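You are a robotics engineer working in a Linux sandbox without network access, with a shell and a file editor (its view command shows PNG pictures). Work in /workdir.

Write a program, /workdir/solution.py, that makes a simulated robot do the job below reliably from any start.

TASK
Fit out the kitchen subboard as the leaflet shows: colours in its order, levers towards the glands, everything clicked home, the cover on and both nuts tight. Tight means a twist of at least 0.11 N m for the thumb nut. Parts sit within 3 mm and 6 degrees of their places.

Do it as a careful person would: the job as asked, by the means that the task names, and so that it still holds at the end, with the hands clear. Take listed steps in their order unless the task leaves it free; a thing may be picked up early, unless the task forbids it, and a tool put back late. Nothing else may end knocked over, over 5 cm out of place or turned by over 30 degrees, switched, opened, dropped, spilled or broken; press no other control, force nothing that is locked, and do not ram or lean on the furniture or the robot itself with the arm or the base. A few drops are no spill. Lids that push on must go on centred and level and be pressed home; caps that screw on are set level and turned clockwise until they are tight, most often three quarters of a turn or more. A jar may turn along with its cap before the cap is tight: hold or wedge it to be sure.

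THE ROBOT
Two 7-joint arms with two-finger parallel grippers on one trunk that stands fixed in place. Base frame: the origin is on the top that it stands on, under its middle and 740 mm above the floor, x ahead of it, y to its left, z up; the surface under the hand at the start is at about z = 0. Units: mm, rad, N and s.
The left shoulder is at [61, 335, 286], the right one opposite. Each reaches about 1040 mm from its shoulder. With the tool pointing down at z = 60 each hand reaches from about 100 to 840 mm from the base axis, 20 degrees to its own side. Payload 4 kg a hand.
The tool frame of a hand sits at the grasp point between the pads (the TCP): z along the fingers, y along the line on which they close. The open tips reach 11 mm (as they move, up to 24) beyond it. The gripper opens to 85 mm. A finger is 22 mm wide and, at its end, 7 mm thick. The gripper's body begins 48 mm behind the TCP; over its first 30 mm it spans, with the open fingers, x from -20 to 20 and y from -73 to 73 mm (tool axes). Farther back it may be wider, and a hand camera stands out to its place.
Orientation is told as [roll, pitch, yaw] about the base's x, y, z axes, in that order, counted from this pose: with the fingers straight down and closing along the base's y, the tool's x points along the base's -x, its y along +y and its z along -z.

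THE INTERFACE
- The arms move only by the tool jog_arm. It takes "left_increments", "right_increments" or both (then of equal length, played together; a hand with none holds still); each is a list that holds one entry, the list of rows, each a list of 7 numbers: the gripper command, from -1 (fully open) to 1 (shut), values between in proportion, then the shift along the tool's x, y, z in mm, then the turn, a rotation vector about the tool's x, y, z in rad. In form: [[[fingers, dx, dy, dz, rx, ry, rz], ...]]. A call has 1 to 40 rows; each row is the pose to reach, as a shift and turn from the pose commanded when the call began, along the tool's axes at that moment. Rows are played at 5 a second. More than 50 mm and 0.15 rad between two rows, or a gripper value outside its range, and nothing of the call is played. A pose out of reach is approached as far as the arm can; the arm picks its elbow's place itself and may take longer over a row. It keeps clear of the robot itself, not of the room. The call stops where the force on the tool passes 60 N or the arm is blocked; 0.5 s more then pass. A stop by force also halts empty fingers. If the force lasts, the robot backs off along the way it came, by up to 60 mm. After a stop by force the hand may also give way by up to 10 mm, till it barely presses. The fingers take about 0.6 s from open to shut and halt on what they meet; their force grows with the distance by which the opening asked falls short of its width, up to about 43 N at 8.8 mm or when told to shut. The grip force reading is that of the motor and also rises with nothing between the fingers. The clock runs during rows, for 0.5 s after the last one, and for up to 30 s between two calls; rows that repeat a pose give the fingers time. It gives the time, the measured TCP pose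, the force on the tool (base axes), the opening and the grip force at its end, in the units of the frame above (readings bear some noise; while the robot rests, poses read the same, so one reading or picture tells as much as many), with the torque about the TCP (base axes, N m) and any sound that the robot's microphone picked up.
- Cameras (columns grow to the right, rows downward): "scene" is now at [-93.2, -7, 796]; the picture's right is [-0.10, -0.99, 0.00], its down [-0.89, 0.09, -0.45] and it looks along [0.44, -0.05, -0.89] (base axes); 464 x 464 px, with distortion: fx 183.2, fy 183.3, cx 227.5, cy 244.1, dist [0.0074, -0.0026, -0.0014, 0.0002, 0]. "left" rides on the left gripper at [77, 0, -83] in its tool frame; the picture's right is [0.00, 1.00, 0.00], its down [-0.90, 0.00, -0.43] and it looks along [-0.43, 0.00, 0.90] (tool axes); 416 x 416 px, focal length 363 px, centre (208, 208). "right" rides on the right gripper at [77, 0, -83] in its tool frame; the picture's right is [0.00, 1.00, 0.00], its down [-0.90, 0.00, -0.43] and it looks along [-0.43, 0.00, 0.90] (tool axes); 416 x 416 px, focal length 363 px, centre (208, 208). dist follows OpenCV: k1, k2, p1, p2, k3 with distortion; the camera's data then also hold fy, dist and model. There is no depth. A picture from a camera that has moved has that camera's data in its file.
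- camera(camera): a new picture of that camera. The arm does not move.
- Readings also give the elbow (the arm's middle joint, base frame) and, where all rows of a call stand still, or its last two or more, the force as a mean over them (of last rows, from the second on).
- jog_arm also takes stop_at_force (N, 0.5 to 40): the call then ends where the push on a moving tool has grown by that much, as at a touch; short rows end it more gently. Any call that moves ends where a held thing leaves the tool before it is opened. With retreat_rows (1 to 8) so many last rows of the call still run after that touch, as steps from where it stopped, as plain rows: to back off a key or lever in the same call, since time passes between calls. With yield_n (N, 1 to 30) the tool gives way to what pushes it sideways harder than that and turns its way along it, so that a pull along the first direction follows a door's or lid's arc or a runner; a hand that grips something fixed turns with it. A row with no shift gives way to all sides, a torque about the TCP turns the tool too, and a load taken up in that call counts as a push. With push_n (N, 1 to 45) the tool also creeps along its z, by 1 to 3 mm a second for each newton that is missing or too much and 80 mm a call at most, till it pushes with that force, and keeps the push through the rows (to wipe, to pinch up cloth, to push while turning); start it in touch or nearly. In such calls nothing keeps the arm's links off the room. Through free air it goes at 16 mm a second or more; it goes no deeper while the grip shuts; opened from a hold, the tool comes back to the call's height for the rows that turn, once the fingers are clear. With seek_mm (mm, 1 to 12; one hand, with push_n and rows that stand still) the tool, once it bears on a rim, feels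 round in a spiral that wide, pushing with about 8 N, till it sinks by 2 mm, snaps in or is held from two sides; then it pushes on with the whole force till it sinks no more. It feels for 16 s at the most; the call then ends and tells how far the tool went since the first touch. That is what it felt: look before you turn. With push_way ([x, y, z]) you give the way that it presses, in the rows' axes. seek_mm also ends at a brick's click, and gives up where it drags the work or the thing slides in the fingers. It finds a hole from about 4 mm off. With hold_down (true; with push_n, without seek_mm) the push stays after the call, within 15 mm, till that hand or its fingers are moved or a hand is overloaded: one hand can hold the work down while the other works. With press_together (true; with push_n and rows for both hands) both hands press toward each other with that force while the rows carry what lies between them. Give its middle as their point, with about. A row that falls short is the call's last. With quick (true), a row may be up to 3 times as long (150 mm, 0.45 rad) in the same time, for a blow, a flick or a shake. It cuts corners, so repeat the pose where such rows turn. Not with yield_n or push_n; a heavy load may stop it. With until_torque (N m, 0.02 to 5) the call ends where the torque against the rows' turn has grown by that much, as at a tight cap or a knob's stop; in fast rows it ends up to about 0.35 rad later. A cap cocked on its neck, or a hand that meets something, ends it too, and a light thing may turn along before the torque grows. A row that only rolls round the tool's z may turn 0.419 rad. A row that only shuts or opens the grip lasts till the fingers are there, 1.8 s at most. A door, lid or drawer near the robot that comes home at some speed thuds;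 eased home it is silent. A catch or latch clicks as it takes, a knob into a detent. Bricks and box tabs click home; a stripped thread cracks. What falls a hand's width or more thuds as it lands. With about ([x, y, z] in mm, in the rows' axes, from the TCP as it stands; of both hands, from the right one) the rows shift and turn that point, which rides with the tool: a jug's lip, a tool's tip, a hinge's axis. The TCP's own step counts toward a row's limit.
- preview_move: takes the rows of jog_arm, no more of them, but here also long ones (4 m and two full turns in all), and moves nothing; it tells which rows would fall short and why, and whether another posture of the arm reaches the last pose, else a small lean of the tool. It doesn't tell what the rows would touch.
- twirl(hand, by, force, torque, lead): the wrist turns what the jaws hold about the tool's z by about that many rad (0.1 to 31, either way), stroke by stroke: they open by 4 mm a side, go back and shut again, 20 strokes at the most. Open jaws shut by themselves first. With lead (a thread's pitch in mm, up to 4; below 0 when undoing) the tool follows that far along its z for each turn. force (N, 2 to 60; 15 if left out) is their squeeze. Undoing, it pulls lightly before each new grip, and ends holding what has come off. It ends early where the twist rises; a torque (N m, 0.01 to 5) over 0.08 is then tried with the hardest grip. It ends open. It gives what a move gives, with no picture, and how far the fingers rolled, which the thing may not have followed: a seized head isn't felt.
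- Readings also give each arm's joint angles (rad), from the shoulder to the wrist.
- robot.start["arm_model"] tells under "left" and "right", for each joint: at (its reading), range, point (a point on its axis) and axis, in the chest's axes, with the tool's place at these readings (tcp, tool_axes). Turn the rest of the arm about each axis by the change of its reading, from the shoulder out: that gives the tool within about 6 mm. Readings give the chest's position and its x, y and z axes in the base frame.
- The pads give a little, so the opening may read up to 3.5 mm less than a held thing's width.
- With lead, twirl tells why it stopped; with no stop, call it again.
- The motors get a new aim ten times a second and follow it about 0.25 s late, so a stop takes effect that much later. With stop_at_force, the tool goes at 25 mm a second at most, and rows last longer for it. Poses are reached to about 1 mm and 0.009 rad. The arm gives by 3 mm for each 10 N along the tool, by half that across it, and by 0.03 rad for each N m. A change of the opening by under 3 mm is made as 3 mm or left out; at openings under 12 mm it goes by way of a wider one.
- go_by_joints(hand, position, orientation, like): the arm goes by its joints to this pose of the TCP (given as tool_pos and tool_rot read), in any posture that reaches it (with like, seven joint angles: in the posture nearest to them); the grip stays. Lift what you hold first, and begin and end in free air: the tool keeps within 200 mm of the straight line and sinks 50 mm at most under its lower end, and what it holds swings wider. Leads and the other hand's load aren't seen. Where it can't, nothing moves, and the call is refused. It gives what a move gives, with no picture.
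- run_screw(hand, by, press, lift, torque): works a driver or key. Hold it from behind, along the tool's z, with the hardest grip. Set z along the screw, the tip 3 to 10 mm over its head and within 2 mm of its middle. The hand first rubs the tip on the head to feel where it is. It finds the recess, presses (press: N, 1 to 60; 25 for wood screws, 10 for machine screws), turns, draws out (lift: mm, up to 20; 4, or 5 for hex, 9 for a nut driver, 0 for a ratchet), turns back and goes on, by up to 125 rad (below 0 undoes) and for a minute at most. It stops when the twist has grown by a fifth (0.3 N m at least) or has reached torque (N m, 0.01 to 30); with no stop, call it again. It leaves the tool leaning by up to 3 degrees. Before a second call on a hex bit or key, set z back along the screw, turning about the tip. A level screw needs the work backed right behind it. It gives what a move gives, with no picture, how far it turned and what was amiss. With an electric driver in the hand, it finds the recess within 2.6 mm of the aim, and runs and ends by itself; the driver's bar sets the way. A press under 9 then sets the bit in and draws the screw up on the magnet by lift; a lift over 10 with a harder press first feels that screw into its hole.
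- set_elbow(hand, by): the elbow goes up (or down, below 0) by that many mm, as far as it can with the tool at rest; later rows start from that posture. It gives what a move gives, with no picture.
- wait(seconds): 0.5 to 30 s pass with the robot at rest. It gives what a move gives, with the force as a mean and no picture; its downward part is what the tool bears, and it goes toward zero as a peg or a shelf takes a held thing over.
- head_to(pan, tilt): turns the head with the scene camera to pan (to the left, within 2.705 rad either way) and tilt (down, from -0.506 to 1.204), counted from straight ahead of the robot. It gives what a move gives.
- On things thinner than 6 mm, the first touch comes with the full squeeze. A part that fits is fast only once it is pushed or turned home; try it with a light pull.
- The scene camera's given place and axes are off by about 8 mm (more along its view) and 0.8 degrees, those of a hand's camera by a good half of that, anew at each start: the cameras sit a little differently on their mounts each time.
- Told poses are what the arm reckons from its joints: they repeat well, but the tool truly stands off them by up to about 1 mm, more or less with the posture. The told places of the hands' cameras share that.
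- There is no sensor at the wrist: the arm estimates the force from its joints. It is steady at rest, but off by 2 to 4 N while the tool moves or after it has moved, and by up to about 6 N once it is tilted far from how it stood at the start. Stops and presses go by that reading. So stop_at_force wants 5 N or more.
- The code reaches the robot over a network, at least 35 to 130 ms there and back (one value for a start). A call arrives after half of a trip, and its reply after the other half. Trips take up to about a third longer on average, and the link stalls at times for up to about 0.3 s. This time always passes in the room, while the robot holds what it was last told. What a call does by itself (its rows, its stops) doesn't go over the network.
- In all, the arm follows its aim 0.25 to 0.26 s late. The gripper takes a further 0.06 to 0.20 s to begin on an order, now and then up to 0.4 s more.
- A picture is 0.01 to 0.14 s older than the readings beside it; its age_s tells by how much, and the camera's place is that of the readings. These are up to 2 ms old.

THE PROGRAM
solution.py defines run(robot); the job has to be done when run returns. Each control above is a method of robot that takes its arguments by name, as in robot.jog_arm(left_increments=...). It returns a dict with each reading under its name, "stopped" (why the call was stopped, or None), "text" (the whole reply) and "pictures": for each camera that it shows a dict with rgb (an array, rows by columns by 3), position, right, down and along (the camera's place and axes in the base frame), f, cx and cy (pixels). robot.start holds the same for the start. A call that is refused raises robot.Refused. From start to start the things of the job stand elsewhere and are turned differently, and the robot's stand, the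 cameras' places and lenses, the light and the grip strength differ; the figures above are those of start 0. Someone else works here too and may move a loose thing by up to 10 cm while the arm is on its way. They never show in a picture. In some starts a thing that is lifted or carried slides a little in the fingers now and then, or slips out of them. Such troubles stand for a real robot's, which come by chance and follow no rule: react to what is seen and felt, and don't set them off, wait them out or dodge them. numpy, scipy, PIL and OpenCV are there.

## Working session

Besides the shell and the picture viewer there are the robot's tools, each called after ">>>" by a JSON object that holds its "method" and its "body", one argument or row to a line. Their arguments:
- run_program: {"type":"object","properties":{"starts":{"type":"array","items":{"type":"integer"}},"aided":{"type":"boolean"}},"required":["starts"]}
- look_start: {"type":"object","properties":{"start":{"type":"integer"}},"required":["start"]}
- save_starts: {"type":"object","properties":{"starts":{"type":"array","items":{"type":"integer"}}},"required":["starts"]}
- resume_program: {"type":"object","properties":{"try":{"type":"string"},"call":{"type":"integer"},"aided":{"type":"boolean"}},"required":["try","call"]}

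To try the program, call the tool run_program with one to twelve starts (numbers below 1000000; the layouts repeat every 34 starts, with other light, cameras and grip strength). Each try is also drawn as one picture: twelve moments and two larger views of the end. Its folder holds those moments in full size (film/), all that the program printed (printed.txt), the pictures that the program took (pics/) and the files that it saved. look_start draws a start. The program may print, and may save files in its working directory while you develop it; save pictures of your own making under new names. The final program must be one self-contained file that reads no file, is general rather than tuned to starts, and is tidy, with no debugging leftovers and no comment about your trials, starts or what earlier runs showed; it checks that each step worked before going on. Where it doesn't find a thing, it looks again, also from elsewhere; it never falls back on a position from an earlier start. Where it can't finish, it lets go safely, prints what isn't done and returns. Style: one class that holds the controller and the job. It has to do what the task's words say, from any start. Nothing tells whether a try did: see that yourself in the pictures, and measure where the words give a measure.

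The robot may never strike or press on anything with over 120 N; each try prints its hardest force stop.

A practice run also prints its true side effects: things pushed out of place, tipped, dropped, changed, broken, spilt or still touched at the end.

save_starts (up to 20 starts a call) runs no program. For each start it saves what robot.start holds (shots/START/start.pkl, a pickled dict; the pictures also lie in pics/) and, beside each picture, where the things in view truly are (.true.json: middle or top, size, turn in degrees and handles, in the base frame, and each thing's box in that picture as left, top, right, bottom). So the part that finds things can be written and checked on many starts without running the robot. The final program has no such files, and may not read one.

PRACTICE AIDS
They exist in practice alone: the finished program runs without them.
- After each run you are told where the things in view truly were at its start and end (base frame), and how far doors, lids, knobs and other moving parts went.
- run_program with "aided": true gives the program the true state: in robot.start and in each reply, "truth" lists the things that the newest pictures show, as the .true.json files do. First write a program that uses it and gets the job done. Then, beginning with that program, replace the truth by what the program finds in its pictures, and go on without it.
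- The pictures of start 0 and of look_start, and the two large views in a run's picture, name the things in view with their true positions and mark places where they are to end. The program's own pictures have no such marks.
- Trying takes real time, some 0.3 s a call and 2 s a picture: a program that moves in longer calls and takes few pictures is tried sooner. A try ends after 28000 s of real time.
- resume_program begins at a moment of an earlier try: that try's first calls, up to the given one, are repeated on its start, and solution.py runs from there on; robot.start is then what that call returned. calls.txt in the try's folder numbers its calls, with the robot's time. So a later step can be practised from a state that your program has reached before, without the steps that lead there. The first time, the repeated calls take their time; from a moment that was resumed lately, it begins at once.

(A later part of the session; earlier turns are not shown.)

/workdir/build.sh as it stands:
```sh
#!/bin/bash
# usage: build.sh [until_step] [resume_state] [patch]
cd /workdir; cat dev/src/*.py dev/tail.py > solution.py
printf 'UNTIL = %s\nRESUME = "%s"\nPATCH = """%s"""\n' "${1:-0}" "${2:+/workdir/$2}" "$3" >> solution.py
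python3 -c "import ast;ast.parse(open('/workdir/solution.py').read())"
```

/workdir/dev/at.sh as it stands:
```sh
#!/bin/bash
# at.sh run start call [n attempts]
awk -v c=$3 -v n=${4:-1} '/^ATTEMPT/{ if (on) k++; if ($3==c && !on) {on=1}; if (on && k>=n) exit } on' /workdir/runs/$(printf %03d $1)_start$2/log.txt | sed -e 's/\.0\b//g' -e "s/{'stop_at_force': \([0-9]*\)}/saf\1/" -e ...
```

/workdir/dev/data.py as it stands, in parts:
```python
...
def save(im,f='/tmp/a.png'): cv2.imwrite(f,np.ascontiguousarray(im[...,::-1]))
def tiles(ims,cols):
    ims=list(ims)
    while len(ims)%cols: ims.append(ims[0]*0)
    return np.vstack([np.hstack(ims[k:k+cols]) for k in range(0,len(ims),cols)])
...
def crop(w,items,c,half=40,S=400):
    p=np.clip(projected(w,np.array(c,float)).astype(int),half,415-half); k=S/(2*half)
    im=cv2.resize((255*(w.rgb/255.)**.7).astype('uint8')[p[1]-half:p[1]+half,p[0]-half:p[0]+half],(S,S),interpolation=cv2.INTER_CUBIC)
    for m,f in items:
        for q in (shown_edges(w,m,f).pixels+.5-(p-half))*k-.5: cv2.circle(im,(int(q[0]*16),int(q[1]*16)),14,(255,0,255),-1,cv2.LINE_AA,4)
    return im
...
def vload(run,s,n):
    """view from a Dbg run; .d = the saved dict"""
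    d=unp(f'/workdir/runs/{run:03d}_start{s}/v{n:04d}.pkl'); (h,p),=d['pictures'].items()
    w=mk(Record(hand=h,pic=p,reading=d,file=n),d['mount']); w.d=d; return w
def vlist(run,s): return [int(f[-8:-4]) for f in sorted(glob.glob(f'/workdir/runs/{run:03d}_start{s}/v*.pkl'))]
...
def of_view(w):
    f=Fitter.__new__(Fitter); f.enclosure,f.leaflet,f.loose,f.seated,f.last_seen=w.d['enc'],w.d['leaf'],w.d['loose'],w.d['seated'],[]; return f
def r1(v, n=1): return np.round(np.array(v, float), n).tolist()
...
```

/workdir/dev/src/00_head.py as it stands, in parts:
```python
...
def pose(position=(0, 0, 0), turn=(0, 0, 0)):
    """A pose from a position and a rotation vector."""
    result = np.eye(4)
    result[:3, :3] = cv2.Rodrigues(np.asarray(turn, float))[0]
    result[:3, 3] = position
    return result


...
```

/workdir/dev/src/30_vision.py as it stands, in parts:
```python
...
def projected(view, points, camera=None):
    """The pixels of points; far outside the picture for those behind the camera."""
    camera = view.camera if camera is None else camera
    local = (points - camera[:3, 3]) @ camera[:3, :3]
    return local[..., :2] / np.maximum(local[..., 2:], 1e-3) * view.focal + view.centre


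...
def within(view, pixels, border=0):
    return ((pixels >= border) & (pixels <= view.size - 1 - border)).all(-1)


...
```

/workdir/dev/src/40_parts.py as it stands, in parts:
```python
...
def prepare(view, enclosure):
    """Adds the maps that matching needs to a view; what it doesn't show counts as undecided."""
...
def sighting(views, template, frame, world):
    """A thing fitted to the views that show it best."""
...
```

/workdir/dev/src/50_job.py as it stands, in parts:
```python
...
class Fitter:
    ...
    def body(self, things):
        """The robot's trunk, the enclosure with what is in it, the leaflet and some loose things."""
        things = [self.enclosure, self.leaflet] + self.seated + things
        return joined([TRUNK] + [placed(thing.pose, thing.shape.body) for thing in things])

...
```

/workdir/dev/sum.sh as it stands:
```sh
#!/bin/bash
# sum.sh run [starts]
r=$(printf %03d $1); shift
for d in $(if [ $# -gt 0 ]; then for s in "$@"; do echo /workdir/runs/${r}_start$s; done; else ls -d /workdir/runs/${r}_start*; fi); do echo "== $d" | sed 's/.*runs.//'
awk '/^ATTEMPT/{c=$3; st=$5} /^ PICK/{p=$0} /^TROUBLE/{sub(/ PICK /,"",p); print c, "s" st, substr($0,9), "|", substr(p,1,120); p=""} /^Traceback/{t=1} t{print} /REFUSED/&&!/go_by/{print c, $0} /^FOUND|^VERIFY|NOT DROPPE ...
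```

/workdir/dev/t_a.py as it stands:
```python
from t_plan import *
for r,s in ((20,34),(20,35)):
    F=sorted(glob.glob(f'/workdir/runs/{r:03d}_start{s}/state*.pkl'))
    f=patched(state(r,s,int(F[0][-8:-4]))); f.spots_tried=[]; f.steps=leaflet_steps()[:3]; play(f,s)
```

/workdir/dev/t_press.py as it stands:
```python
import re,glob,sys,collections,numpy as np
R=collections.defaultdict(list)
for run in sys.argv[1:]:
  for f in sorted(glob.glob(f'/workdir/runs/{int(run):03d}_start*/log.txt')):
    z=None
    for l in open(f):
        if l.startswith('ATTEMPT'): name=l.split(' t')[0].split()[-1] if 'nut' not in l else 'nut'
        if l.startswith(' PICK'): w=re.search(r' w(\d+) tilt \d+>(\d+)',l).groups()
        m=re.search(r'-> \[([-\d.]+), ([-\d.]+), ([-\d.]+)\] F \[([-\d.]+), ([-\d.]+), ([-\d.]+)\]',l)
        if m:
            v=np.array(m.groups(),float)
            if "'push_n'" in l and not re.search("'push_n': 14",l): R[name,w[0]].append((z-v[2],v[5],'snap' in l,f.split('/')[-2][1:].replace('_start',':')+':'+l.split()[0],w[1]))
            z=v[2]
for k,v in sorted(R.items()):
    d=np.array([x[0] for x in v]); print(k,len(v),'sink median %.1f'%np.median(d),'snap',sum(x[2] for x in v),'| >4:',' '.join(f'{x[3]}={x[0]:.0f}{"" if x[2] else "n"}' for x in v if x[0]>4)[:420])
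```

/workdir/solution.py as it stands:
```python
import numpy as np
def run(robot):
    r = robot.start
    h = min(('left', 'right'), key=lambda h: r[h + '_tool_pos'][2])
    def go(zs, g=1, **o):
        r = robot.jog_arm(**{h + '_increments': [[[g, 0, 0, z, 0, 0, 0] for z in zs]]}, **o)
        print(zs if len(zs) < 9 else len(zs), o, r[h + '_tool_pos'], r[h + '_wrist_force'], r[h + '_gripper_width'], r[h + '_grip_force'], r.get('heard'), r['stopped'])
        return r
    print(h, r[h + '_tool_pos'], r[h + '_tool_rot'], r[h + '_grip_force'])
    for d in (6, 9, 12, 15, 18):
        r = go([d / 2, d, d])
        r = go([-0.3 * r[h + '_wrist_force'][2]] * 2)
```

```bash
cd /workdir/dev; export OMP_NUM_THREADS=1; PYTHONPATH=/workdir/dev python3 /tmp/e1.py && time python3 t_a.py; grep -n "clicks" src/*.py | cut -c1-140; grep -h "^ PICK" ../runs/020_start34/log.txt | head -8 | cut -c1-170; grep -h "^ PICK" ../runs/020_start35/log.txt | head -8 | cut -c1-170
```

```text
start 34 16s 6moves  18[2l w14 0>0]
start 35 19s 7moves  17[2l w14 0>0] 18[2l w14 0>0]
src/50_job.py:115:    def new_clicks(self):
src/50_job.py:120:        """Presses straight down, harder and harder till it clicks or a force is reached, and eases off."""
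src/50_job.py:123:            if self.new_clicks() > 0:
src/50_job.py:806:        if self.height_over(arm, seat) < step.early + 1.5 or self.new_clicks() > 0:
src/50_job.py:810:            if self.new_clicks() > 0 if step.force == CLICK_FORCE else self.height_over(arm, seat) < 3:
src/50_job.py:900:        self.catches -= self.new_clicks()
src/50_job.py:931:                if self.new_clicks() < 0 and self.steps[0].shape is not NUT:
 PICK left blue bar@[443.5, 383.3, 6.9] yaw-168 up[-0.0, 1.0, 0.0] s0.44 w56 tilt 30>60 cost 171 open 72 to [149.0, -521.0, 1.0]
 PICK right blue bar@[149.1, -520.5, 9.3] yaw-30 up[0.0, 0.0, 1.0] s1.00 w14 tilt 15>15 cost 19 open 30 SEAT
 PICK left blue bar@[297.3, -151.2, 9.9] yaw96 up[0.0, 1.0, 0.0] s0.56 w56 tilt 1>0 cost 117 open 72 to [476.0, -4.0, 8.0]
 PICK right gland@[403.4, -233.7, 17.1] yaw-85 up[1.0, -0.0, -0.0] s0.35 w21 tilt 11>11 cost 36 open 32 ROUGH
 PICK right blue bar@[467.7, 0.7, 7.2] yaw-120 up[0.0, 1.0, 0.0] s0.74 w21 tilt 0>0 cost 111 open 37 to [478.0, -199.0, 8.0]
 PICK right blue bar@[467.7, -199.2, 6.1] yaw-90 up[-0.0, 1.0, 0.0] s1.00 w21 tilt 0>0 cost 109 open 37 to [476.0, -4.0, 8.0]
 PICK right blue bar@[466.8, 0.8, 6.1] yaw-120 up[-0.0, 1.0, 0.0] s1.00 w21 tilt 0>0 cost 112 open 37 to [478.0, -199.0, 8.0]
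 PICK right blue bar@[467.7, -199.2, 6.1] yaw-90 up[-0.0, 1.0, 0.0] s1.00 w21 tilt 0>0 cost 109 open 37 to [476.0, -4.0, 8.0]
 PICK left blue bar@[472.4, 251.5, 7.0] yaw83 up[-0.0, 1.0, -0.0] s0.58 w21 tilt 0>0 cost 110 open 37 to [577.0, 119.0, 9.0]
 PICK left blue bar@[588.0, 119.2, 6.9] yaw90 up[-0.0, 1.0, 0.0] s1.00 w21 tilt 3>3 cost 111 open 37 to [428.0, 290.0, 9.0]
 PICK left blue bar@[428.2, 279.5, 6.7] yaw0 up[-0.0, 1.0, 0.0] s1.00 w56 tilt 3>3 cost 111 open 72 to [588.0, 130.0, 9.0]
 PICK left blue bar@[588.0, 119.2, 6.9] yaw0 up[-0.0, 1.0, 0.0] s1.00 w21 tilt 15>15 cost 118 open 37 to [428.0, 290.0, 9.0]
 PICK left blue bar@[428.2, 279.5, 6.7] yaw0 up[-0.0, 1.0, 0.0] s1.00 w21 tilt 3>3 cost 108 open 37 to [577.0, 119.0, 9.0]
 PICK left blue bar@[588.0, 119.2, 6.9] yaw90 up[-0.0, 1.0, 0.0] s1.00 w21 tilt 3>3 cost 111 open 37 to [428.0, 290.0, 9.0]
 PICK left blue bar@[428.2, 279.5, 6.7] yaw0 up[-0.0, 1.0, 0.0] s1.00 w21 tilt 3>3 cost 108 open 37 to [577.0, 119.0, 9.0]
 PICK left blue bar@[588.0, 119.2, 6.9] yaw90 up[-0.0, 1.0, 0.0] s1.00 w21 tilt 3>3 cost 111 open 37 to [428.0, 290.0, 9.0]
real	0m37.351s
user	0m36.934s
sys	0m0.351s
```

```bash
cd /workdir; sed -i 's/[ \t]*$//' dev/src/*.py; ./build.sh; cat dev/src/*.py | awk 'length>120' | wc -l; python3 -m pyflakes --version
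```

```text
13
python3.13: No module named pyflakes
```

>>> {"method": "run_program", "body": {
  "starts": [68,69,71,72,73,77,84,87]
}}

```text
start 68: the program ran to its end; ended at 1805 s after 653 calls; force stops 0; side effects: none; picture: runs/022_start68/film.png
truly, at the start (base frame, mm): cable gland middle [116.0, -105.0, 10.0], turned -25.0 degrees; cable gland middle [201.0, -216.0, 10.0], turned 137.0 degrees; cable gland middle [320.0, -297.0, 10.0], turned 125.0 degrees; cable gland middle [147.0, -184.0, 10.0], turned -91.0 degrees; board cover middle [398.0, -449.0, 23.0], turned 4.0 degrees; red main switch middle [375.0, 322.0, 38.0], turned -90.0 degrees; black safety module middle [242.0, 367.0, 18.0], turned 101.0 degrees; green breaker middle [347.0, 216.0, 38.0], turned -102.0 degrees; green breaker middle [163.0, 143.0, 38.0], turned -78.0 degrees; blue breaker middle [396.0, 87.0, 38.0], turned -99.0 degrees; blue breaker middle [178.0, 263.0, 38.0], turned -108.0 degrees; blue breaker middle [406.0, 136.0, 38.0], turned -80.0 degrees; orange breaker middle [140.0, -32.0, 38.0], turned -89.0 degrees; yellow breaker middle [275.0, 165.0, 38.0], turned -93.0 degrees; yellow breaker middle [156.0, 84.0, 38.0], turned -102.0 degrees; end bracket middle [629.0, 242.0, 5.0], turned 102.0 degrees
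truly, at the end (base frame, mm): cable gland middle [239.0, -121.0, 20.0], turned -90.0 degrees; cable gland middle [239.0, -37.0, 20.0], turned 90.0 degrees; cable gland middle [239.0, -79.0, 20.0], turned 90.0 degrees; cable gland middle [239.0, -163.0, 20.0], turned 90.0 degrees; board cover middle [328.0, -100.0, 53.0], turned 90.0 degrees; red main switch middle [327.0, -10.0, 45.0], turned -90.0 degrees; black safety module middle [327.0, -46.0, 45.0], turned -90.0 degrees; green breaker middle [327.0, -73.0, 45.0], turned -90.0 degrees; green breaker middle [327.0, -91.0, 45.0], turned -90.0 degrees; blue breaker middle [327.0, -127.0, 45.0], turned -90.0 degrees; blue breaker middle [327.0, -145.0, 45.0], turned -90.0 degrees; blue breaker middle [327.0, -109.0, 45.0], turned -90.0 degrees; orange breaker middle [327.0, -163.0, 45.0], turned -90.0 degrees; yellow breaker middle [327.0, -181.0, 45.0], turned -90.0 degrees; yellow breaker middle [327.0, -199.0, 45.0], turned -90.0 degrees; thumb nut middle [391.0, -216.0, 70.0], turned -78.0 degrees
left 0 troubles 3 calls 653 pictures 151 real 2116 cpu 204

start 69: the program ran to its end; ended at 1806 s after 644 calls; force stops 0; side effects: none; picture: runs/022_start69/film.png
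truly, at the start (base frame, mm): cable gland middle [183.0, 2.0, 10.0], turned 79.0 degrees; cable gland middle [210.0, 104.0, 10.0], turned 125.0 degrees; cable gland middle [152.0, -188.0, 10.0], turned 50.0 degrees; cable gland middle [116.0, 93.0, 10.0], turned 38.0 degrees; board cover middle [291.0, -455.0, 23.0], turned -24.0 degrees; red main switch middle [616.0, 257.0, 18.0], turned 165.0 degrees; black safety module middle [368.0, 384.0, 18.0], turned 132.0 degrees; green breaker middle [341.0, 210.0, 38.0], turned -90.0 degrees; green breaker middle [230.0, 162.0, 38.0], turned -90.0 degrees; blue breaker middle [424.0, 121.0, 38.0], turned -94.0 degrees; blue breaker middle [127.0, 195.0, 38.0], turned -89.0 degrees; blue breaker middle [461.0, 171.0, 38.0], turned -82.0 degrees; orange breaker middle [299.0, 113.0, 38.0], turned -99.0 degrees; yellow breaker middle [231.0, 260.0, 38.0], turned -106.0 degrees; yellow breaker middle [239.0, 201.0, 38.0], turned -83.0 degrees; end bracket middle [30.0, 141.0, 5.0], turned 123.0 degrees
truly, at the end (base frame, mm): cable gland middle [239.0, -162.0, 20.0], turned -90.0 degrees; cable gland middle [239.0, -120.0, 20.0], turned 90.0 degrees; board cover middle [328.0, -100.0, 53.0], turned 90.0 degrees; red main switch middle [327.0, -10.0, 45.0], turned -90.0 degrees; black safety module middle [327.0, -46.0, 45.0], turned -90.0 degrees; green breaker middle [327.0, -73.0, 45.0], turned -90.0 degrees; green breaker middle [327.0, -91.0, 45.0], turned -90.0 degrees; blue breaker middle [327.0, -109.0, 45.0], turned -90.0 degrees; blue breaker middle [327.0, -145.0, 45.0], turned -90.0 degrees; blue breaker middle [327.0, -127.0, 45.0], turned -90.0 degrees; orange breaker middle [327.0, -163.0, 45.0],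 turned -90.0 degrees; yellow breaker middle [327.0, -199.0, 45.0], turned -90.0 degrees; yellow breaker middle [327.0, -181.0, 45.0], turned -90.0 degrees; thumb nut middle [263.0, 16.0, 70.0], turned 35.0 degrees; thumb nut middle [391.0, -216.0, 70.0], turned 80.0 degrees
left 0 troubles 0 calls 644 pictures 148 real 2096 cpu 199

start 71: the program ran to its end; ended at 1904 s after 669 calls; force stops 0; side effects: none; picture: runs/022_start71/film.png
truly, at the start (base frame, mm): cable gland middle [193.0, -70.0, 10.0], turned 58.0 degrees; cable gland middle [377.0, -218.0, 10.0], turned 64.0 degrees; cable gland middle [428.0, 108.0, 10.0], turned -69.0 degrees; cable gland middle [229.0, -244.0, 10.0], turned -7.0 degrees; board cover middle [386.0, -438.0, 23.0], turned 169.0 degrees; red main switch middle [420.0, 493.0, 18.0], turned -126.0 degrees; green breaker middle [344.0, 310.0, 38.0], turned -91.0 degrees; green breaker middle [120.0, 188.0, 38.0], turned -55.0 degrees; blue breaker middle [347.0, 202.0, 38.0], turned -84.0 degrees; blue breaker middle [198.0, 382.0, 38.0], turned -106.0 degrees; blue breaker middle [335.0, 248.0, 38.0], turned -98.0 degrees; orange breaker middle [146.0, 93.0, 38.0], turned -99.0 degrees; yellow breaker middle [370.0, 361.0, 38.0], turned -115.0 degrees; yellow breaker middle [167.0, 284.0, 38.0], turned -77.0 degrees; end bracket middle [559.0, 294.0, 5.0], turned 78.0 degrees; blue neutral bar middle [572.0, 397.0, 7.0], turned -163.0 degrees
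truly, at the end (base frame, mm): board cover middle [328.0, 0.0, 53.0], turned -90.0 degrees; red main switch middle [327.0, 90.0, 45.0], turned -90.0 degrees; black safety module middle [327.0, 54.0, 45.0], turned -90.0 degrees; green breaker middle [327.0, 27.0, 45.0], turned -90.0 degrees; green breaker middle [327.0, 9.0, 45.0], turned -90.0 degrees; blue breaker middle [327.0, -9.0, 45.0], turned -90.0 degrees; blue breaker middle [327.0, -45.0, 45.0], turned -90.0 degrees; blue breaker middle [327.0, -27.0, 45.0], turned -90.0 degrees; orange breaker middle [327.0, -63.0, 45.0], turned -90.0 degrees; yellow breaker middle [327.0, -81.0, 45.0], turned -90.0 degrees; yellow breaker middle [327.0, -99.0, 45.0], turned -90.0 degrees; thumb nut middle [263.0, 116.0, 70.0], turned 68.0 degrees; thumb nut middle [391.0, -116.0, 70.0], turned 75.0 degrees
left 0 troubles 4 calls 669 pictures 149 real 2193 cpu 217

start 72: the program ran to its end; ended at 1875 s after 655 calls; force stops 0; side effects: none; picture: runs/022_start72/film.png
truly, at the start (base frame, mm): cable gland middle [393.0, 115.0, 10.0], turned 107.0 degrees; cable gland middle [-21.0, 230.0, 10.0], turned 131.0 degrees; cable gland middle [182.0, -262.0, 10.0], turned 111.0 degrees; cable gland middle [347.0, -308.0, 10.0], turned 143.0 degrees; board cover middle [284.0, -513.0, 23.0], turned -66.0 degrees; red main switch middle [481.0, 301.0, 18.0], turned 166.0 degrees; black safety module middle [484.0, 436.0, 18.0], turned -146.0 degrees; green breaker middle [364.0, 256.0, 38.0], turned -76.0 degrees; green breaker middle [144.0, 204.0, 38.0], turned -104.0 degrees; blue breaker middle [317.0, 155.0, 38.0], turned -80.0 degrees; blue breaker middle [198.0, 331.0, 38.0],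 turned -99.0 degrees; blue breaker middle [273.0, 208.0, 38.0], turned -88.0 degrees; orange breaker middle [100.0, 135.0, 38.0], turned -99.0 degrees; yellow breaker middle [312.0, 305.0, 38.0], turned -84.0 degrees; yellow breaker middle [201.0, 253.0, 38.0], turned -98.0 degrees; end bracket middle [96.0, 18.0, 5.0], turned 159.0 degrees
truly, at the end (base frame, mm): board cover middle [276.0, -51.0, 53.0], turned 90.0 degrees; red main switch middle [277.0, 40.0, 45.0], turned -90.0 degrees; black safety module middle [277.0, 4.0, 45.0], turned -90.0 degrees; green breaker middle [277.0, -23.0, 45.0], turned -90.0 degrees; green breaker middle [277.0, -41.0, 45.0], turned -90.0 degrees; blue breaker middle [277.0, -77.0, 45.0], turned -90.0 degrees; blue breaker middle [277.0, -95.0, 45.0], turned -90.0 degrees; blue breaker middle [277.0, -59.0, 45.0], turned -90.0 degrees; orange breaker middle [277.0, -113.0, 45.0], turned -90.0 degrees; yellow breaker middle [277.0, -149.0, 45.0], turned -90.0 degrees; yellow breaker middle [277.0, -131.0, 45.0], turned -90.0 degrees; thumb nut middle [213.0, 66.0, 70.0], turned 115.0 degrees; thumb nut middle [341.0, -166.0, 70.0], turned 61.0 degrees
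left 0 troubles 2 calls 655 pictures 149 real 2164 cpu 218

start 73: the program ran to its end; ended at 1798 s after 654 calls; force stops 0; side effects: none; picture: runs/022_start73/film.png
truly, at the start (base frame, mm): cable gland middle [161.0, -44.0, 10.0], turned -76.0 degrees; cable gland middle [227.0, -384.0, 10.0], turned -131.0 degrees; cable gland middle [106.0, -62.0, 10.0], turned -93.0 degrees; cable gland middle [491.0, -266.0, 10.0], turned 143.0 degrees; board cover middle [449.0, -522.0, 23.0], turned 109.0 degrees; red main switch middle [543.0, 406.0, 18.0], turned -112.0 degrees; black safety module middle [81.0, 219.0, 18.0], turned 169.0 degrees; green breaker middle [360.0, 210.0, 38.0], turned -85.0 degrees; green breaker middle [130.0, 126.0, 38.0], turned -90.0 degrees; blue breaker middle [359.0, 93.0, 38.0], turned -94.0 degrees; blue breaker middle [252.0, 279.0, 38.0], turned -126.0 degrees; blue breaker middle [322.0, 149.0, 38.0], turned -71.0 degrees; orange breaker middle [255.0, 82.0, 38.0], turned -94.0 degrees; yellow breaker middle [356.0, 295.0, 38.0], turned -74.0 degrees; yellow breaker middle [194.0, 180.0, 38.0], turned -78.0 degrees; end bracket middle [571.0, 272.0, 5.0], turned -156.0 degrees
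truly, at the end (base frame, mm): cable gland middle [239.0, -121.0, 20.0], turned 91.0 degrees; cable gland middle [239.0, -163.0, 20.0], turned -89.0 degrees; board cover middle [327.0, -100.0, 53.0], turned 90.0 degrees; red main switch middle [327.0, -10.0, 45.0], turned -90.0 degrees; black safety module middle [327.0, -46.0, 45.0], turned -90.0 degrees; green breaker middle [327.0, -73.0, 45.0], turned -90.0 degrees; green breaker middle [327.0, -91.0, 45.0], turned -90.0 degrees; blue breaker middle [327.0, -127.0, 45.0], turned -90.0 degrees; blue breaker middle [327.0, -145.0, 45.0], turned -90.0 degrees; blue breaker middle [327.0, -109.0, 45.0], turned -90.0 degrees; orange breaker middle [327.0, -163.0, 45.0], turned -90.0 degrees; yellow breaker middle [327.0, -199.0, 45.0], turned -90.0 degrees; yellow breaker middle [327.0, -181.0, 45.0], turned -90.0 degrees; thumb nut middle [391.0, -216.0, 70.0], turned -101.0 degrees; thumb nut middle [263.0, 16.0, 70.0], turned -128.0 degrees
left 0 troubles 2 calls 654 pictures 144 real 2125 cpu 196

start 77: the program ran to its end; ended at 1880 s after 692 calls; force stops 0; side effects: none; picture: runs/022_start77/film.png
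truly, at the start (base frame, mm): cable gland middle [435.0, -472.0, 10.0], turned -74.0 degrees; board cover middle [259.0, -718.0, 23.0], turned -140.0 degrees; red main switch middle [391.0, 161.0, 18.0], turned 53.0 degrees; black safety module middle [678.0, -11.0, 18.0], turned 87.0 degrees; green breaker middle [391.0, 14.0, 38.0], turned -78.0 degrees; green breaker middle [212.0, -45.0, 38.0], turned -97.0 degrees; blue breaker middle [345.0, -102.0, 38.0], turned -78.0 degrees; blue breaker middle [194.0, 52.0, 38.0], turned -96.0 degrees; blue breaker middle [368.0, -57.0, 38.0], turned -86.0 degrees; orange breaker middle [142.0, -150.0, 38.0], turned -88.0 degrees; yellow breaker middle [432.0, 65.0, 38.0], turned -97.0 degrees; yellow breaker middle [202.0, -3.0, 38.0], turned -92.0 degrees; end bracket middle [447.0, -196.0, 5.0], turned -18.0 degrees; blue neutral bar middle [533.0, -58.0, 7.0], turned -162.0 degrees; green earth bar middle [99.0, 78.0, 7.0], turned 149.0 degrees; thumb nut middle [147.0, -352.0, 8.0], turned -34.0 degrees
truly, at the end (base frame, mm): cable gland middle [239.0, -279.0, 20.0], turned 90.0 degrees; cable gland middle [238.0, -237.0, 20.0], turned -90.0 degrees; cable gland middle [238.0, -321.0, 20.0], turned 90.0 degrees; cable gland middle [239.0, -363.0, 20.0], turned -90.0 degrees; board cover middle [327.0, -299.0, 53.0], turned -90.0 degrees; red main switch middle [327.0, -210.0, 45.0], turned -90.0 degrees; black safety module middle [327.0, -246.0, 45.0], turned -90.0 degrees; green breaker middle [327.0, -273.0, 45.0], turned -89.0 degrees; green breaker middle [327.0, -291.0, 45.0], turned -90.0 degrees; blue breaker middle [327.0, -309.0, 45.0], turned -90.0 degrees; blue breaker middle [327.0, -345.0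, 45.0], turned -90.0 degrees; blue breaker middle [327.0, -327.0, 45.0], turned -90.0 degrees; orange breaker middle [327.0, -363.0, 45.0], turned -90.0 degrees; yellow breaker middle [327.0, -381.0, 45.0], turned -90.0 degrees; yellow breaker middle [327.0, -399.0, 45.0], turned -90.0 degrees; thumb nut middle [391.0, -416.0, 70.0], turned 59.0 degrees
left 0 troubles 0 calls 692 pictures 161 real 2209 cpu 220

start 84: the program ran to its end; ended at 3331 s after 981 calls; force stops 0; side effects: none; picture: runs/022_start84/film.png
truly, at the start (base frame, mm): cable gland middle [437.0, 159.0, 10.0], turned -129.0 degrees; cable gland middle [44.0, -155.0, 10.0], turned -144.0 degrees; cable gland middle [221.0, -318.0, 10.0], turned -48.0 degrees; cable gland middle [153.0, 17.0, 10.0], turned 11.0 degrees; board cover middle [413.0, -551.0, 23.0], turned 52.0 degrees; red main switch middle [329.0, 373.0, 18.0], turned -63.0 degrees; black safety module middle [470.0, 234.0, 18.0], turned 90.0 degrees; green breaker middle [366.0, 204.0, 38.0], turned -87.0 degrees; green breaker middle [188.0, 155.0, 38.0], turned -80.0 degrees; blue breaker middle [334.0, 93.0, 38.0], turned -64.0 degrees; blue breaker middle [343.0, 295.0, 38.0], turned -92.0 degrees; blue breaker middle [355.0, 145.0, 38.0], turned -90.0 degrees; orange breaker middle [207.0, 96.0, 38.0], turned -105.0 degrees; yellow breaker middle [359.0, 243.0, 38.0], turned -89.0 degrees; yellow breaker middle [254.0, 257.0, 38.0], turned -91.0 degrees; end bracket middle [427.0, 85.0, 5.0], turned -170.0 degrees
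truly, at the end (base frame, mm): cable gland middle [239.0, -163.0, 20.0], turned 90.0 degrees; cable gland middle [239.0, -37.0, 20.0], turned -90.0 degrees; cable gland middle [239.0, -79.0, 20.0], turned -90.0 degrees; cable gland middle [239.0, -121.0, 20.0], turned -90.0 degrees; board cover middle [328.0, -99.0, 53.0], turned 90.0 degrees; red main switch middle [327.0, -10.0, 45.0], turned -90.0 degrees; black safety module middle [327.0, -46.0, 45.0], turned -90.0 degrees; green breaker middle [327.0, -73.0, 45.0], turned -90.0 degrees; green breaker middle [327.0, -91.0, 45.0], turned -90.0 degrees; blue breaker middle [327.0, -127.0, 45.0], turned -90.0 degrees; blue breaker middle [327.0, -145.0, 45.0], turned -90.0 degrees; blue breaker middle [327.0, -109.0, 45.0], turned -90.0 degrees; orange breaker middle [327.0, -163.0, 45.0], turned -90.0 degrees; yellow breaker middle [327.0, -199.0, 45.0], turned -90.0 degrees; yellow breaker middle [327.0, -181.0, 45.0], turned -90.0 degrees; thumb nut middle [263.0, 16.0, 70.0], turned -11.0 degrees
left 0 troubles 5 calls 981 pictures 294 real 4046 cpu 1026

start 87: the program ran to its end; ended at 2535 s after 879 calls; force stops 0; side effects: wb module7 on the floor; picture: runs/022_start87/film.png
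truly, at the start (base frame, mm): cable gland middle [296.0, -89.0, 10.0], turned -30.0 degrees; cable gland middle [224.0, -183.0, 10.0], turned -60.0 degrees; cable gland middle [199.0, 41.0, 10.0], turned -94.0 degrees; cable gland middle [184.0, 115.0, 10.0], turned 109.0 degrees; board cover middle [409.0, -305.0, 23.0], turned 52.0 degrees; red main switch middle [465.0, 624.0, 18.0], turned 23.0 degrees; black safety module middle [120.0, 602.0, 18.0], turned 112.0 degrees; green breaker middle [361.0, 412.0, 38.0], turned -86.0 degrees; green breaker middle [175.0, 354.0, 38.0], turned -96.0 degrees; blue breaker middle [373.0, 306.0, 38.0], turned -85.0 degrees; blue breaker middle [249.0, 492.0, 38.0], turned -94.0 degrees; blue breaker middle [391.0, 367.0, 38.0], turned -79.0 degrees; orange breaker middle [115.0, 187.0, 38.0], turned -54.0 degrees; yellow breaker middle [352.0, 459.0, 38.0], turned -83.0 degrees; yellow breaker middle [165.0, 402.0, 38.0], turned -107.0 degrees; end bracket middle [278.0, 303.0, 5.0], turned 64.0 degrees
truly, at the end (base frame, mm): cable gland middle [239.0, 80.0, 20.0], turned 90.0 degrees; cable gland middle [239.0, 37.0, 20.0], turned -90.0 degrees; cable gland middle [239.0, 121.0, 20.0], turned -90.0 degrees; cable gland middle [238.0, 163.0, 20.0], turned 90.0 degrees; board cover middle [409.0, -305.0, 23.0], turned 52.0 degrees; red main switch middle [327.0, 190.0, 45.0], turned -90.0 degrees; black safety module middle [327.0, 154.0, 45.0], turned -90.0 degrees; green breaker middle [327.0, 127.0, 45.0], turned -90.0 degrees; green breaker middle [327.0, 109.0, 45.0], turned -90.0 degrees; blue breaker middle [327.0, 73.0, 45.0], turned -90.0 degrees; blue breaker middle [327.0, 55.0, 45.0], turned -90.0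 degrees; blue breaker middle [327.0, 91.0, 45.0], turned -90.0 degrees; orange breaker middle [-364.0, 218.0, -731.0], turned 59.0 degrees; yellow breaker middle [352.0, 459.0, 38.0], turned -83.0 degrees; yellow breaker middle [165.0, 402.0, 38.0], turned -107.0 degrees; end bracket middle [278.0, 303.0, 5.0], turned 64.0 degrees
Stopped: no orange breaker was found. Not done: orange breaker, yellow breaker, yellow breaker, end bracket, cover, thumb nut, thumb nut.
left 7 troubles 5 calls 879 pictures 263 real 3310 cpu 1060
```

```bash
cd /workdir; cp -r dev/src dev/src_bak3; dev/sum.sh 22; python3 dev/t_press.py 22
```

```text
022_start68
90 s1 the green bar slipped out | left green bar@[522,241,7] yaw39 up[0,1,0] s0.67 w21 tilt 0>0 cost 41 open 37 to [467,-51,9]
   FOUND 1 views ['green bar@[499,273,7] yaw-130 up[0,1,0] s0.58'] 
219 s5 the gland slipped out | left gland@[147,-183,10] yaw88 up[0,0,1] s0.65 w11 tilt 7>8 cost 6 open 27 SEAT
   FOUND 1 views ['gland@[149,-134,10] yaw87 up[0,0,1] s0.51'] 
434 s13 the orange breaker slipped out | right orange breaker@[139,-31,37.9] yaw-89 up[0,0,1] s0.53 w45 tilt 0>0 cost 16 open 61 SEAT
   FOUND 1 views ['orange breaker@[177,31,8.8] yaw113 up[1,0,0] s0.66'] 
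022_start69
022_start71
58 s0 the blue bar has slid in the fingers | left blue bar@[571,396,7] yaw-163 up[0,1,0] s0.65 w56 tilt 45>45 cost 66 open 72 to [468,-260,2]
83 s0 the fingers missed the blue bar | left blue bar@[307.7,-260,10.6] yaw-30 up[0,0,1] s1.00 w14 tilt 0>0 cost 11 open 30 SEAT
   FOUND 1 views ['blue bar@[354,-298,10.5] yaw150 up[0,0,1] s0.61'] 
421 s12 the blue breaker slipped out | left blue breaker@[198,382,37.9] yaw-105 up[0,0,1] s0.64 w45 tilt 30>30 cost 39 open 61 SEAT
   FOUND 1 views ['blue breaker@[428,221,8.7] yaw-152 up[1,0,0] s0.71'] 
627 s19 the thumb nut couldn't be taken as planned | left thumb nut@[438,-32,7.9] yaw-6 up[0,0,1] s0.62 w25 tilt 3>3 cost 29 open 41 to [348,-260,2]
022_start72
113 s1 the fingers missed the green bar | left green bar@[539,192,7] yaw16 up[0,1,0] s0.66 w21 tilt 7>8 cost 43 open 37 to [428,-70,9]
   FOUND 1 views ['green bar@[635,177,7] yaw17 up[0,1,0] s0.58'] 
226 s4 the gland couldn't be taken as planned | left gland@[184,-263,9.9] yaw112 up[0,0,1] s0.63 w11 tilt 7>8 cost 8 open 27 SEAT
022_start73
442 s12 the blue breaker wasn't where it had been | right blue breaker@[252.3,279,37.9] yaw56 up[0,0,1] s0.44 w45 tilt 3>3 cost 11 open 61 SEAT
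444 s12 the blue breaker couldn't be taken as planned | right blue breaker@[250,278,38.1] yaw-125 up[0,0,1] s0.54 w45 tilt 0>0 cost 10 open 61 SEAT
022_start77
SURVEY 252.7 pictures 32 cpu 107 enc [326,-300,0.9] 
   VERIFY 605 end bracket True 1
022_start84
87 s0 the blue bar wasn't where it had been | right blue bar@[466,-320,10.6] yaw60 up[0,0,1] s1.00 w14 tilt 0>0 cost 13 open 30 SEAT
   FOUND 12 views ['blue bar@[467,-319,11.5] yaw61 up[0,0,1] s0.31 STRAY'] 
   FOUND 3 views ['blue bar@[266.3,200,10.7] yaw90 up[0,0,1] s0.60'] 
172 s1 the green bar wasn't where it had been | right green bar@[466,-320,10.6] yaw60 up[0,0,1] s1.00 w14 tilt 0>0 cost 13 open 30 SEAT
   FOUND 1 views ['green bar@[467,-319,10.6] yaw60 up[0,0,1] s0.49'] 
180 s1 the green bar wasn't where it had been | right green bar@[467,-319,10.6] yaw60 up[0,0,1] s0.49 w14 tilt 0>0 cost 11 open 30 SEAT
   FOUND 57 views ['green bar@[467,-321,10.8] yaw60 up[0,0,1] s0.74'] 
310 s1 the green bar wasn't where it had been | right green bar@[467,-321,10.8] yaw60 up[0,0,1] s0.74 w14 tilt 0>0 cost 13 open 30 SEAT
   FOUND 54 views ['green bar@[467,-320,11] yaw60 up[0,0,1] s0.66'] 
437 s1 the green bar wasn't where it had been | right green bar@[467,-320,11] yaw60 up[0,0,1] s0.66 w14 tilt 0>0 cost 11 open 30 SEAT
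   FOUND 8 views ['green bar@[467,-320,10.6] yaw60 up[0,0,1] s0.33 STRAY'] 
   FOUND 4 views ['green bar@[467,360,10.5] yaw60 up[0,0,1] s0.65'] 
   VERIFY 933 cover True 2
022_start87
137 s1 the green bar slipped out | left green bar@[306,-159,10.6] yaw90 up[0,0,1] s1.00 w14 tilt 0>0 cost 11 open 30 SEAT
   FOUND 8 views ['green bar@[359,1,16.2] yaw-172 up[0,1,0] s0.65 STRAY'] 
   FOUND 1 views ['green bar@[546,-160,7] yaw-59 up[0,1,0] s0.67'] 
381 s7 the black module slipped out | left black module@[119,600,17.7] yaw-8 up[1,0,0] s0.68 w45 tilt 7>8 cost 38 open 61 to [274,-179,20
   FOUND 1 views ['black module@[329,552,17.7] yaw-11 up[1,0,0] s0.72'] 
557 s13 the orange breaker slipped out | right orange breaker@[114,185,38.1] yaw-54 up[0,0,1] s0.61 w45 tilt 0>0 cost 12 open 61 SEAT
   FOUND 68 views ['gland@[374,243,10] yaw1 up[0,0,1] s0.35'] missing ['orange breaker']
557 s13 no orange breaker was found | 
   FOUND 68 views [] missing ['orange breaker']
557 s13 no orange breaker was found | 
('bar', '14') 25 sink median 1.0 snap 16 | >4: 
('bracket', '52') 7 sink median 1.2 snap 6 | >4: 
('breaker', '45') 97 sink median 0.9 snap 59 | >4: 
('cover', '10') 14 sink median 0.2 snap 0 | >4: 
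('gland', '11') 64 sink median 0.0 snap 0 | >4: 
('module', '36') 22 sink median 0.1 snap 6 | >4: 
('module', '45') 32 sink median 0.4 snap 10 | >4: 
```

View /workdir/runs/022_start87/film.png

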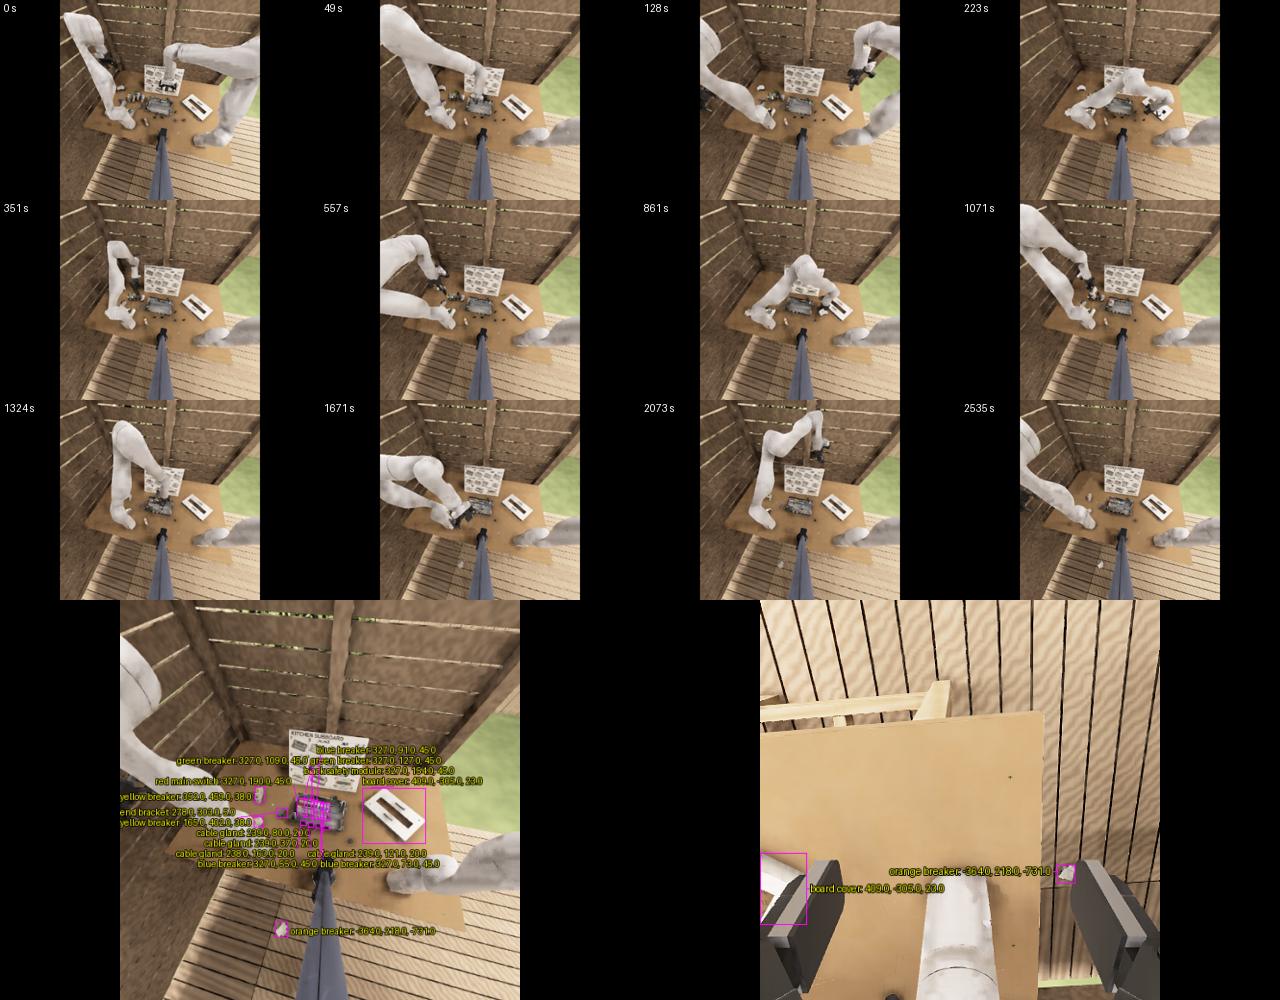

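```bash
cd /workdir; W=170 dev/at.sh 22 87 557 1 | head -24; for s in 68:90 68:219 68:434 71:421 87:137 87:381; do echo $s; W=130 dev/at.sh 22 ${s%:*} ${s#*:} 1 | grep -B3 -m1 TROUBLE | grep -v "measure\|picture"; done
```

```text
ATTEMPT call 557 step 13 orange breaker t1330 cpu 233
 PICK right orange breaker@[114.6,185.4,38.1] yaw-54 up[0,0,1] s0.61 w45 tilt 0>0 cost 12 open 61 SEAT
 558 t1335 l go_ -> [424.6,332.7,199.8] F [1,-1,-1] w 84.8
 559 t1338 l go_ -> [283.4,573.2,272] F [2,-1,-2] w 84.8
 560 t1341 l go_ -> [35.8,614,340.5] F [2,0,0] w 84.8
 561 t1344 r go_ -> [368.1,-545.1,290.5] F [-1,-2,-1] w 85.2
 562 t1348 r go_ -> [474.6,-140.5,218.7] F [1,-3,0] w 85.2
 563 t1351 r go_ -> [117.3,181.6,126.4] F [1,-2,-2] w 85.2
 564 picture right
 again orange breaker@[114.5,186.7,38.1] yaw-54 up[0,0,1] s0.61 shift [-0.1,1.3,-0.1]
 565 t1353 r jog 2r [0,0,0] -> [117.6,181.7,126.6] F [1,-2,-2] w 61.2
 566 t1356 r jog 5r [-1.4,-0.9,53.2] saf10 -> [116.7,183,73.5] F [0,0,-2] w 61.2
 567 t1358 r jog 2r [0,0,0] -> [116.7,183.1,73.9] F [0,0,-2] w 44.9
 568 picture right
 measure shift [0.32,0.14,0.01] turn [0,0,0] support 0.51
 569 t1361 r jog 7r [0.2,-0.4,-104.7] -> [117.5,182.9,179.1] F [1,-1,-5] w 44.9
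 570 t1362 r go_ -> [162.7,165,179.7] F [1,-2,0] w 0 stopped=stopped (right hand): the held thing left the tool; the commanded pose is now the measured one heard=thud
TROUBLE the orange breaker slipped out
SEARCH call 571 ['orange breaker'] [[158,166,179]]
 572 t1366 r jog 2r [0,0,0] -> [157.7,166.5,178.9] F [-1,0,-2] w 85.2
 573 t1367 r go_ -> [227.9,114.6,300.7] F [0,1,-3] w 85.2
 574 picture right
 575 t1371 r go_ -> [137.6,100,332.5] F [1,-2,-1] w 85.2
 576 picture right
68:90
 100 t297 l jog 7r [-0.1,-0.5,-105] -> [522.7,241.3,125.2] F [0,0,1] w 0 STOP
TROUBLE the green bar slipped out
68:219
 226 t562 l jog 7r [14,0.2,-104.2] -> [147.2,-181.5,137.7] F [-2,-1,-1] w 0 STOP
TROUBLE the gland slipped out
68:434
 442 t982 r jog 7r [0.1,-0.2,-104.8] -> [139.4,-37.4,177.3] F [2,-2,-2] w 15.1 STOP
TROUBLE the orange breaker slipped out
71:421
 432 t1020 l jog 7r [-52.8,-0.1,-91.2] -> [196.4,376.8,183.2] F [-4,1,0] w 44.9
 433 t1023 l go_ -> [358.7,228.4,167.2] F [-3,-1,0] w 44.9
 434 t1024 l go_ -> [376.4,144.6,169.5] F [-2,1,-2] w 0 stopped=stopped (left hand): the held thing left the tool; the commanded p
TROUBLE the blue breaker slipped out
87:137
 enclosure [-0.41,-0.59,0.04] [-0.01,0,0.04]
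 149 t410 l jog 5r [0.9,-0.5,79.5] saf10 -> [388.6,58.9,111.7] F [2,-1,0] w 0 STOP
TROUBLE the green bar slipped out
87:381
 389 t996 l jog 7r [-13.4,0.1,-104.2] -> [110.3,626.2,133] F [2,0,-4] w 45.1
 390 t998 l go_ -> [344.1,576.6,145.1] F [0,1,-2] w 0 stopped=stopped (left hand): the held thing left the tool; the commanded pos
TROUBLE the black module slipped out
```

```bash
cd /workdir/dev; export OMP_NUM_THREADS=1; W=170 ./at.sh 22 87 557 1 | grep -n "heard\|STOP" | cut -c1-170; cat > t_a.py <<'EOF'
from data import *
L=[n for n in vlist(22,87) if n>=568][:16]; print(L)
ims=[]
for n in L:
    w=vload(22,87,n); im=cv2.resize(w.rgb,(300,300)).copy(); cv2.putText(im,f"{n} {r1(w.camera[:3,3],0)}",(3,14),0,0.42,(255,255,0),1); ims.append(im)
save(tiles(ims,4))
EOF
python3 t_a.py
```

```text
17: 570 t1362 r go_ -> [162.7,165,179.7] F [1,-2,0] w 0 stopped=stopped (right hand): the held thing left the tool; the commanded pose is now the measured one heard=thud
[568, 574, 576, 578, 580, 582, 584, 586, 588, 590, 592, 594, 597, 600, 602, 604]
```

View /tmp/a.png

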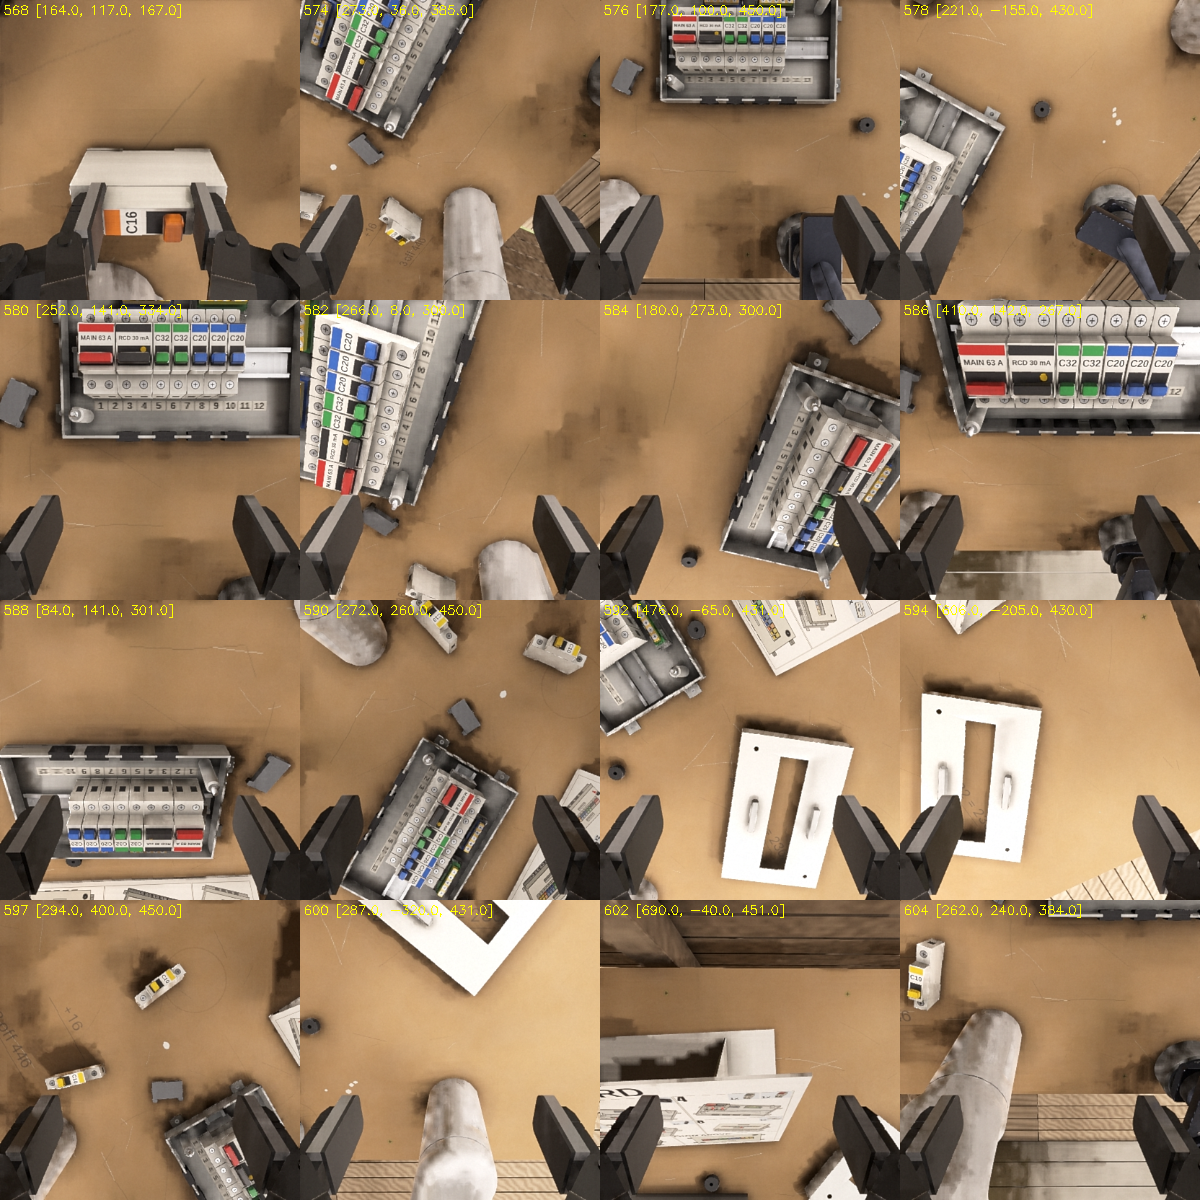

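```bash
cd /workdir/dev; export OMP_NUM_THREADS=1; for c in 87 172 180 310; do W=140 ./at.sh 22 84 $c 1 | head -9 | grep -v " go_"; done; cat > t_a.py <<'EOF'
from data import *
c=np.array([467,-320,10.]); ims=[]
for n in [n for n in vlist(22,84) if 87<=n<=445]:
    w=vload(22,84,n)
    if math.dist(w.camera[:3,3],c)<330 and within(w,projected(w,c),25) and len(ims)<12:
        f=of_view(w); prepare(w,f.enclosure.pose); T=[t for t in TEMPLATES if t.model is BAR][0]
        s=sighting([w],T,pose((467,-320,0),Z*math.radians(60)),f.body([]))
        im=crop(w,[],c,70,300).copy(); cv2.putText(im,f"{n} d{math.dist(w.camera[:3,3],c):.0f} s{s.score:.2f} t{s.tint}",(3,14),0,0.5,(255,255,0),1); ims.append(im)
save(tiles(ims,4))
EOF
python3 t_a.py
```

```text
ATTEMPT call 87 step 0 blue bar t302 cpu 127
 PICK right blue bar@[466.5,-320.1,10.6] yaw60 up[0,0,1] s1.00 w14 tilt 0>0 cost 13 open 30 SEAT
 92 picture right
 lost blue bar@[466.5,-320.1,10.6] yaw60 up[0,0,1] s1.00
TROUBLE the blue bar wasn't where it had been
ATTEMPT call 172 step 1 green bar t588 cpu 230
 PICK right green bar@[466.5,-320.1,10.6] yaw60 up[0,0,1] s1.00 w14 tilt 0>0 cost 13 open 30 SEAT
 178 picture right
 lost green bar@[466.5,-320.1,10.6] yaw60 up[0,0,1] s1.00
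ATTEMPT call 180 step 1 green bar t609 cpu 234
 PICK right green bar@[467.4,-319.8,10.6] yaw60 up[0,0,1] s0.49 w14 tilt 0>0 cost 11 open 30 SEAT
 182 picture right
 lost green bar@[467.4,-319.8,10.6] yaw60 up[0,0,1] s0.49
TROUBLE the green bar wasn't where it had been
SEARCH call 182 ['green bar'] [[467,-320,11]]
 184 picture right
ATTEMPT call 310 step 1 green bar t1194 cpu 571
 PICK right green bar@[467.8,-321.1,10.8] yaw60 up[0,0,1] s0.74 w14 tilt 0>0 cost 13 open 30 SEAT
 315 picture right
 lost green bar@[467.8,-321.1,10.8] yaw60 up[0,0,1] s0.74
TROUBLE the green bar wasn't where it had been
```

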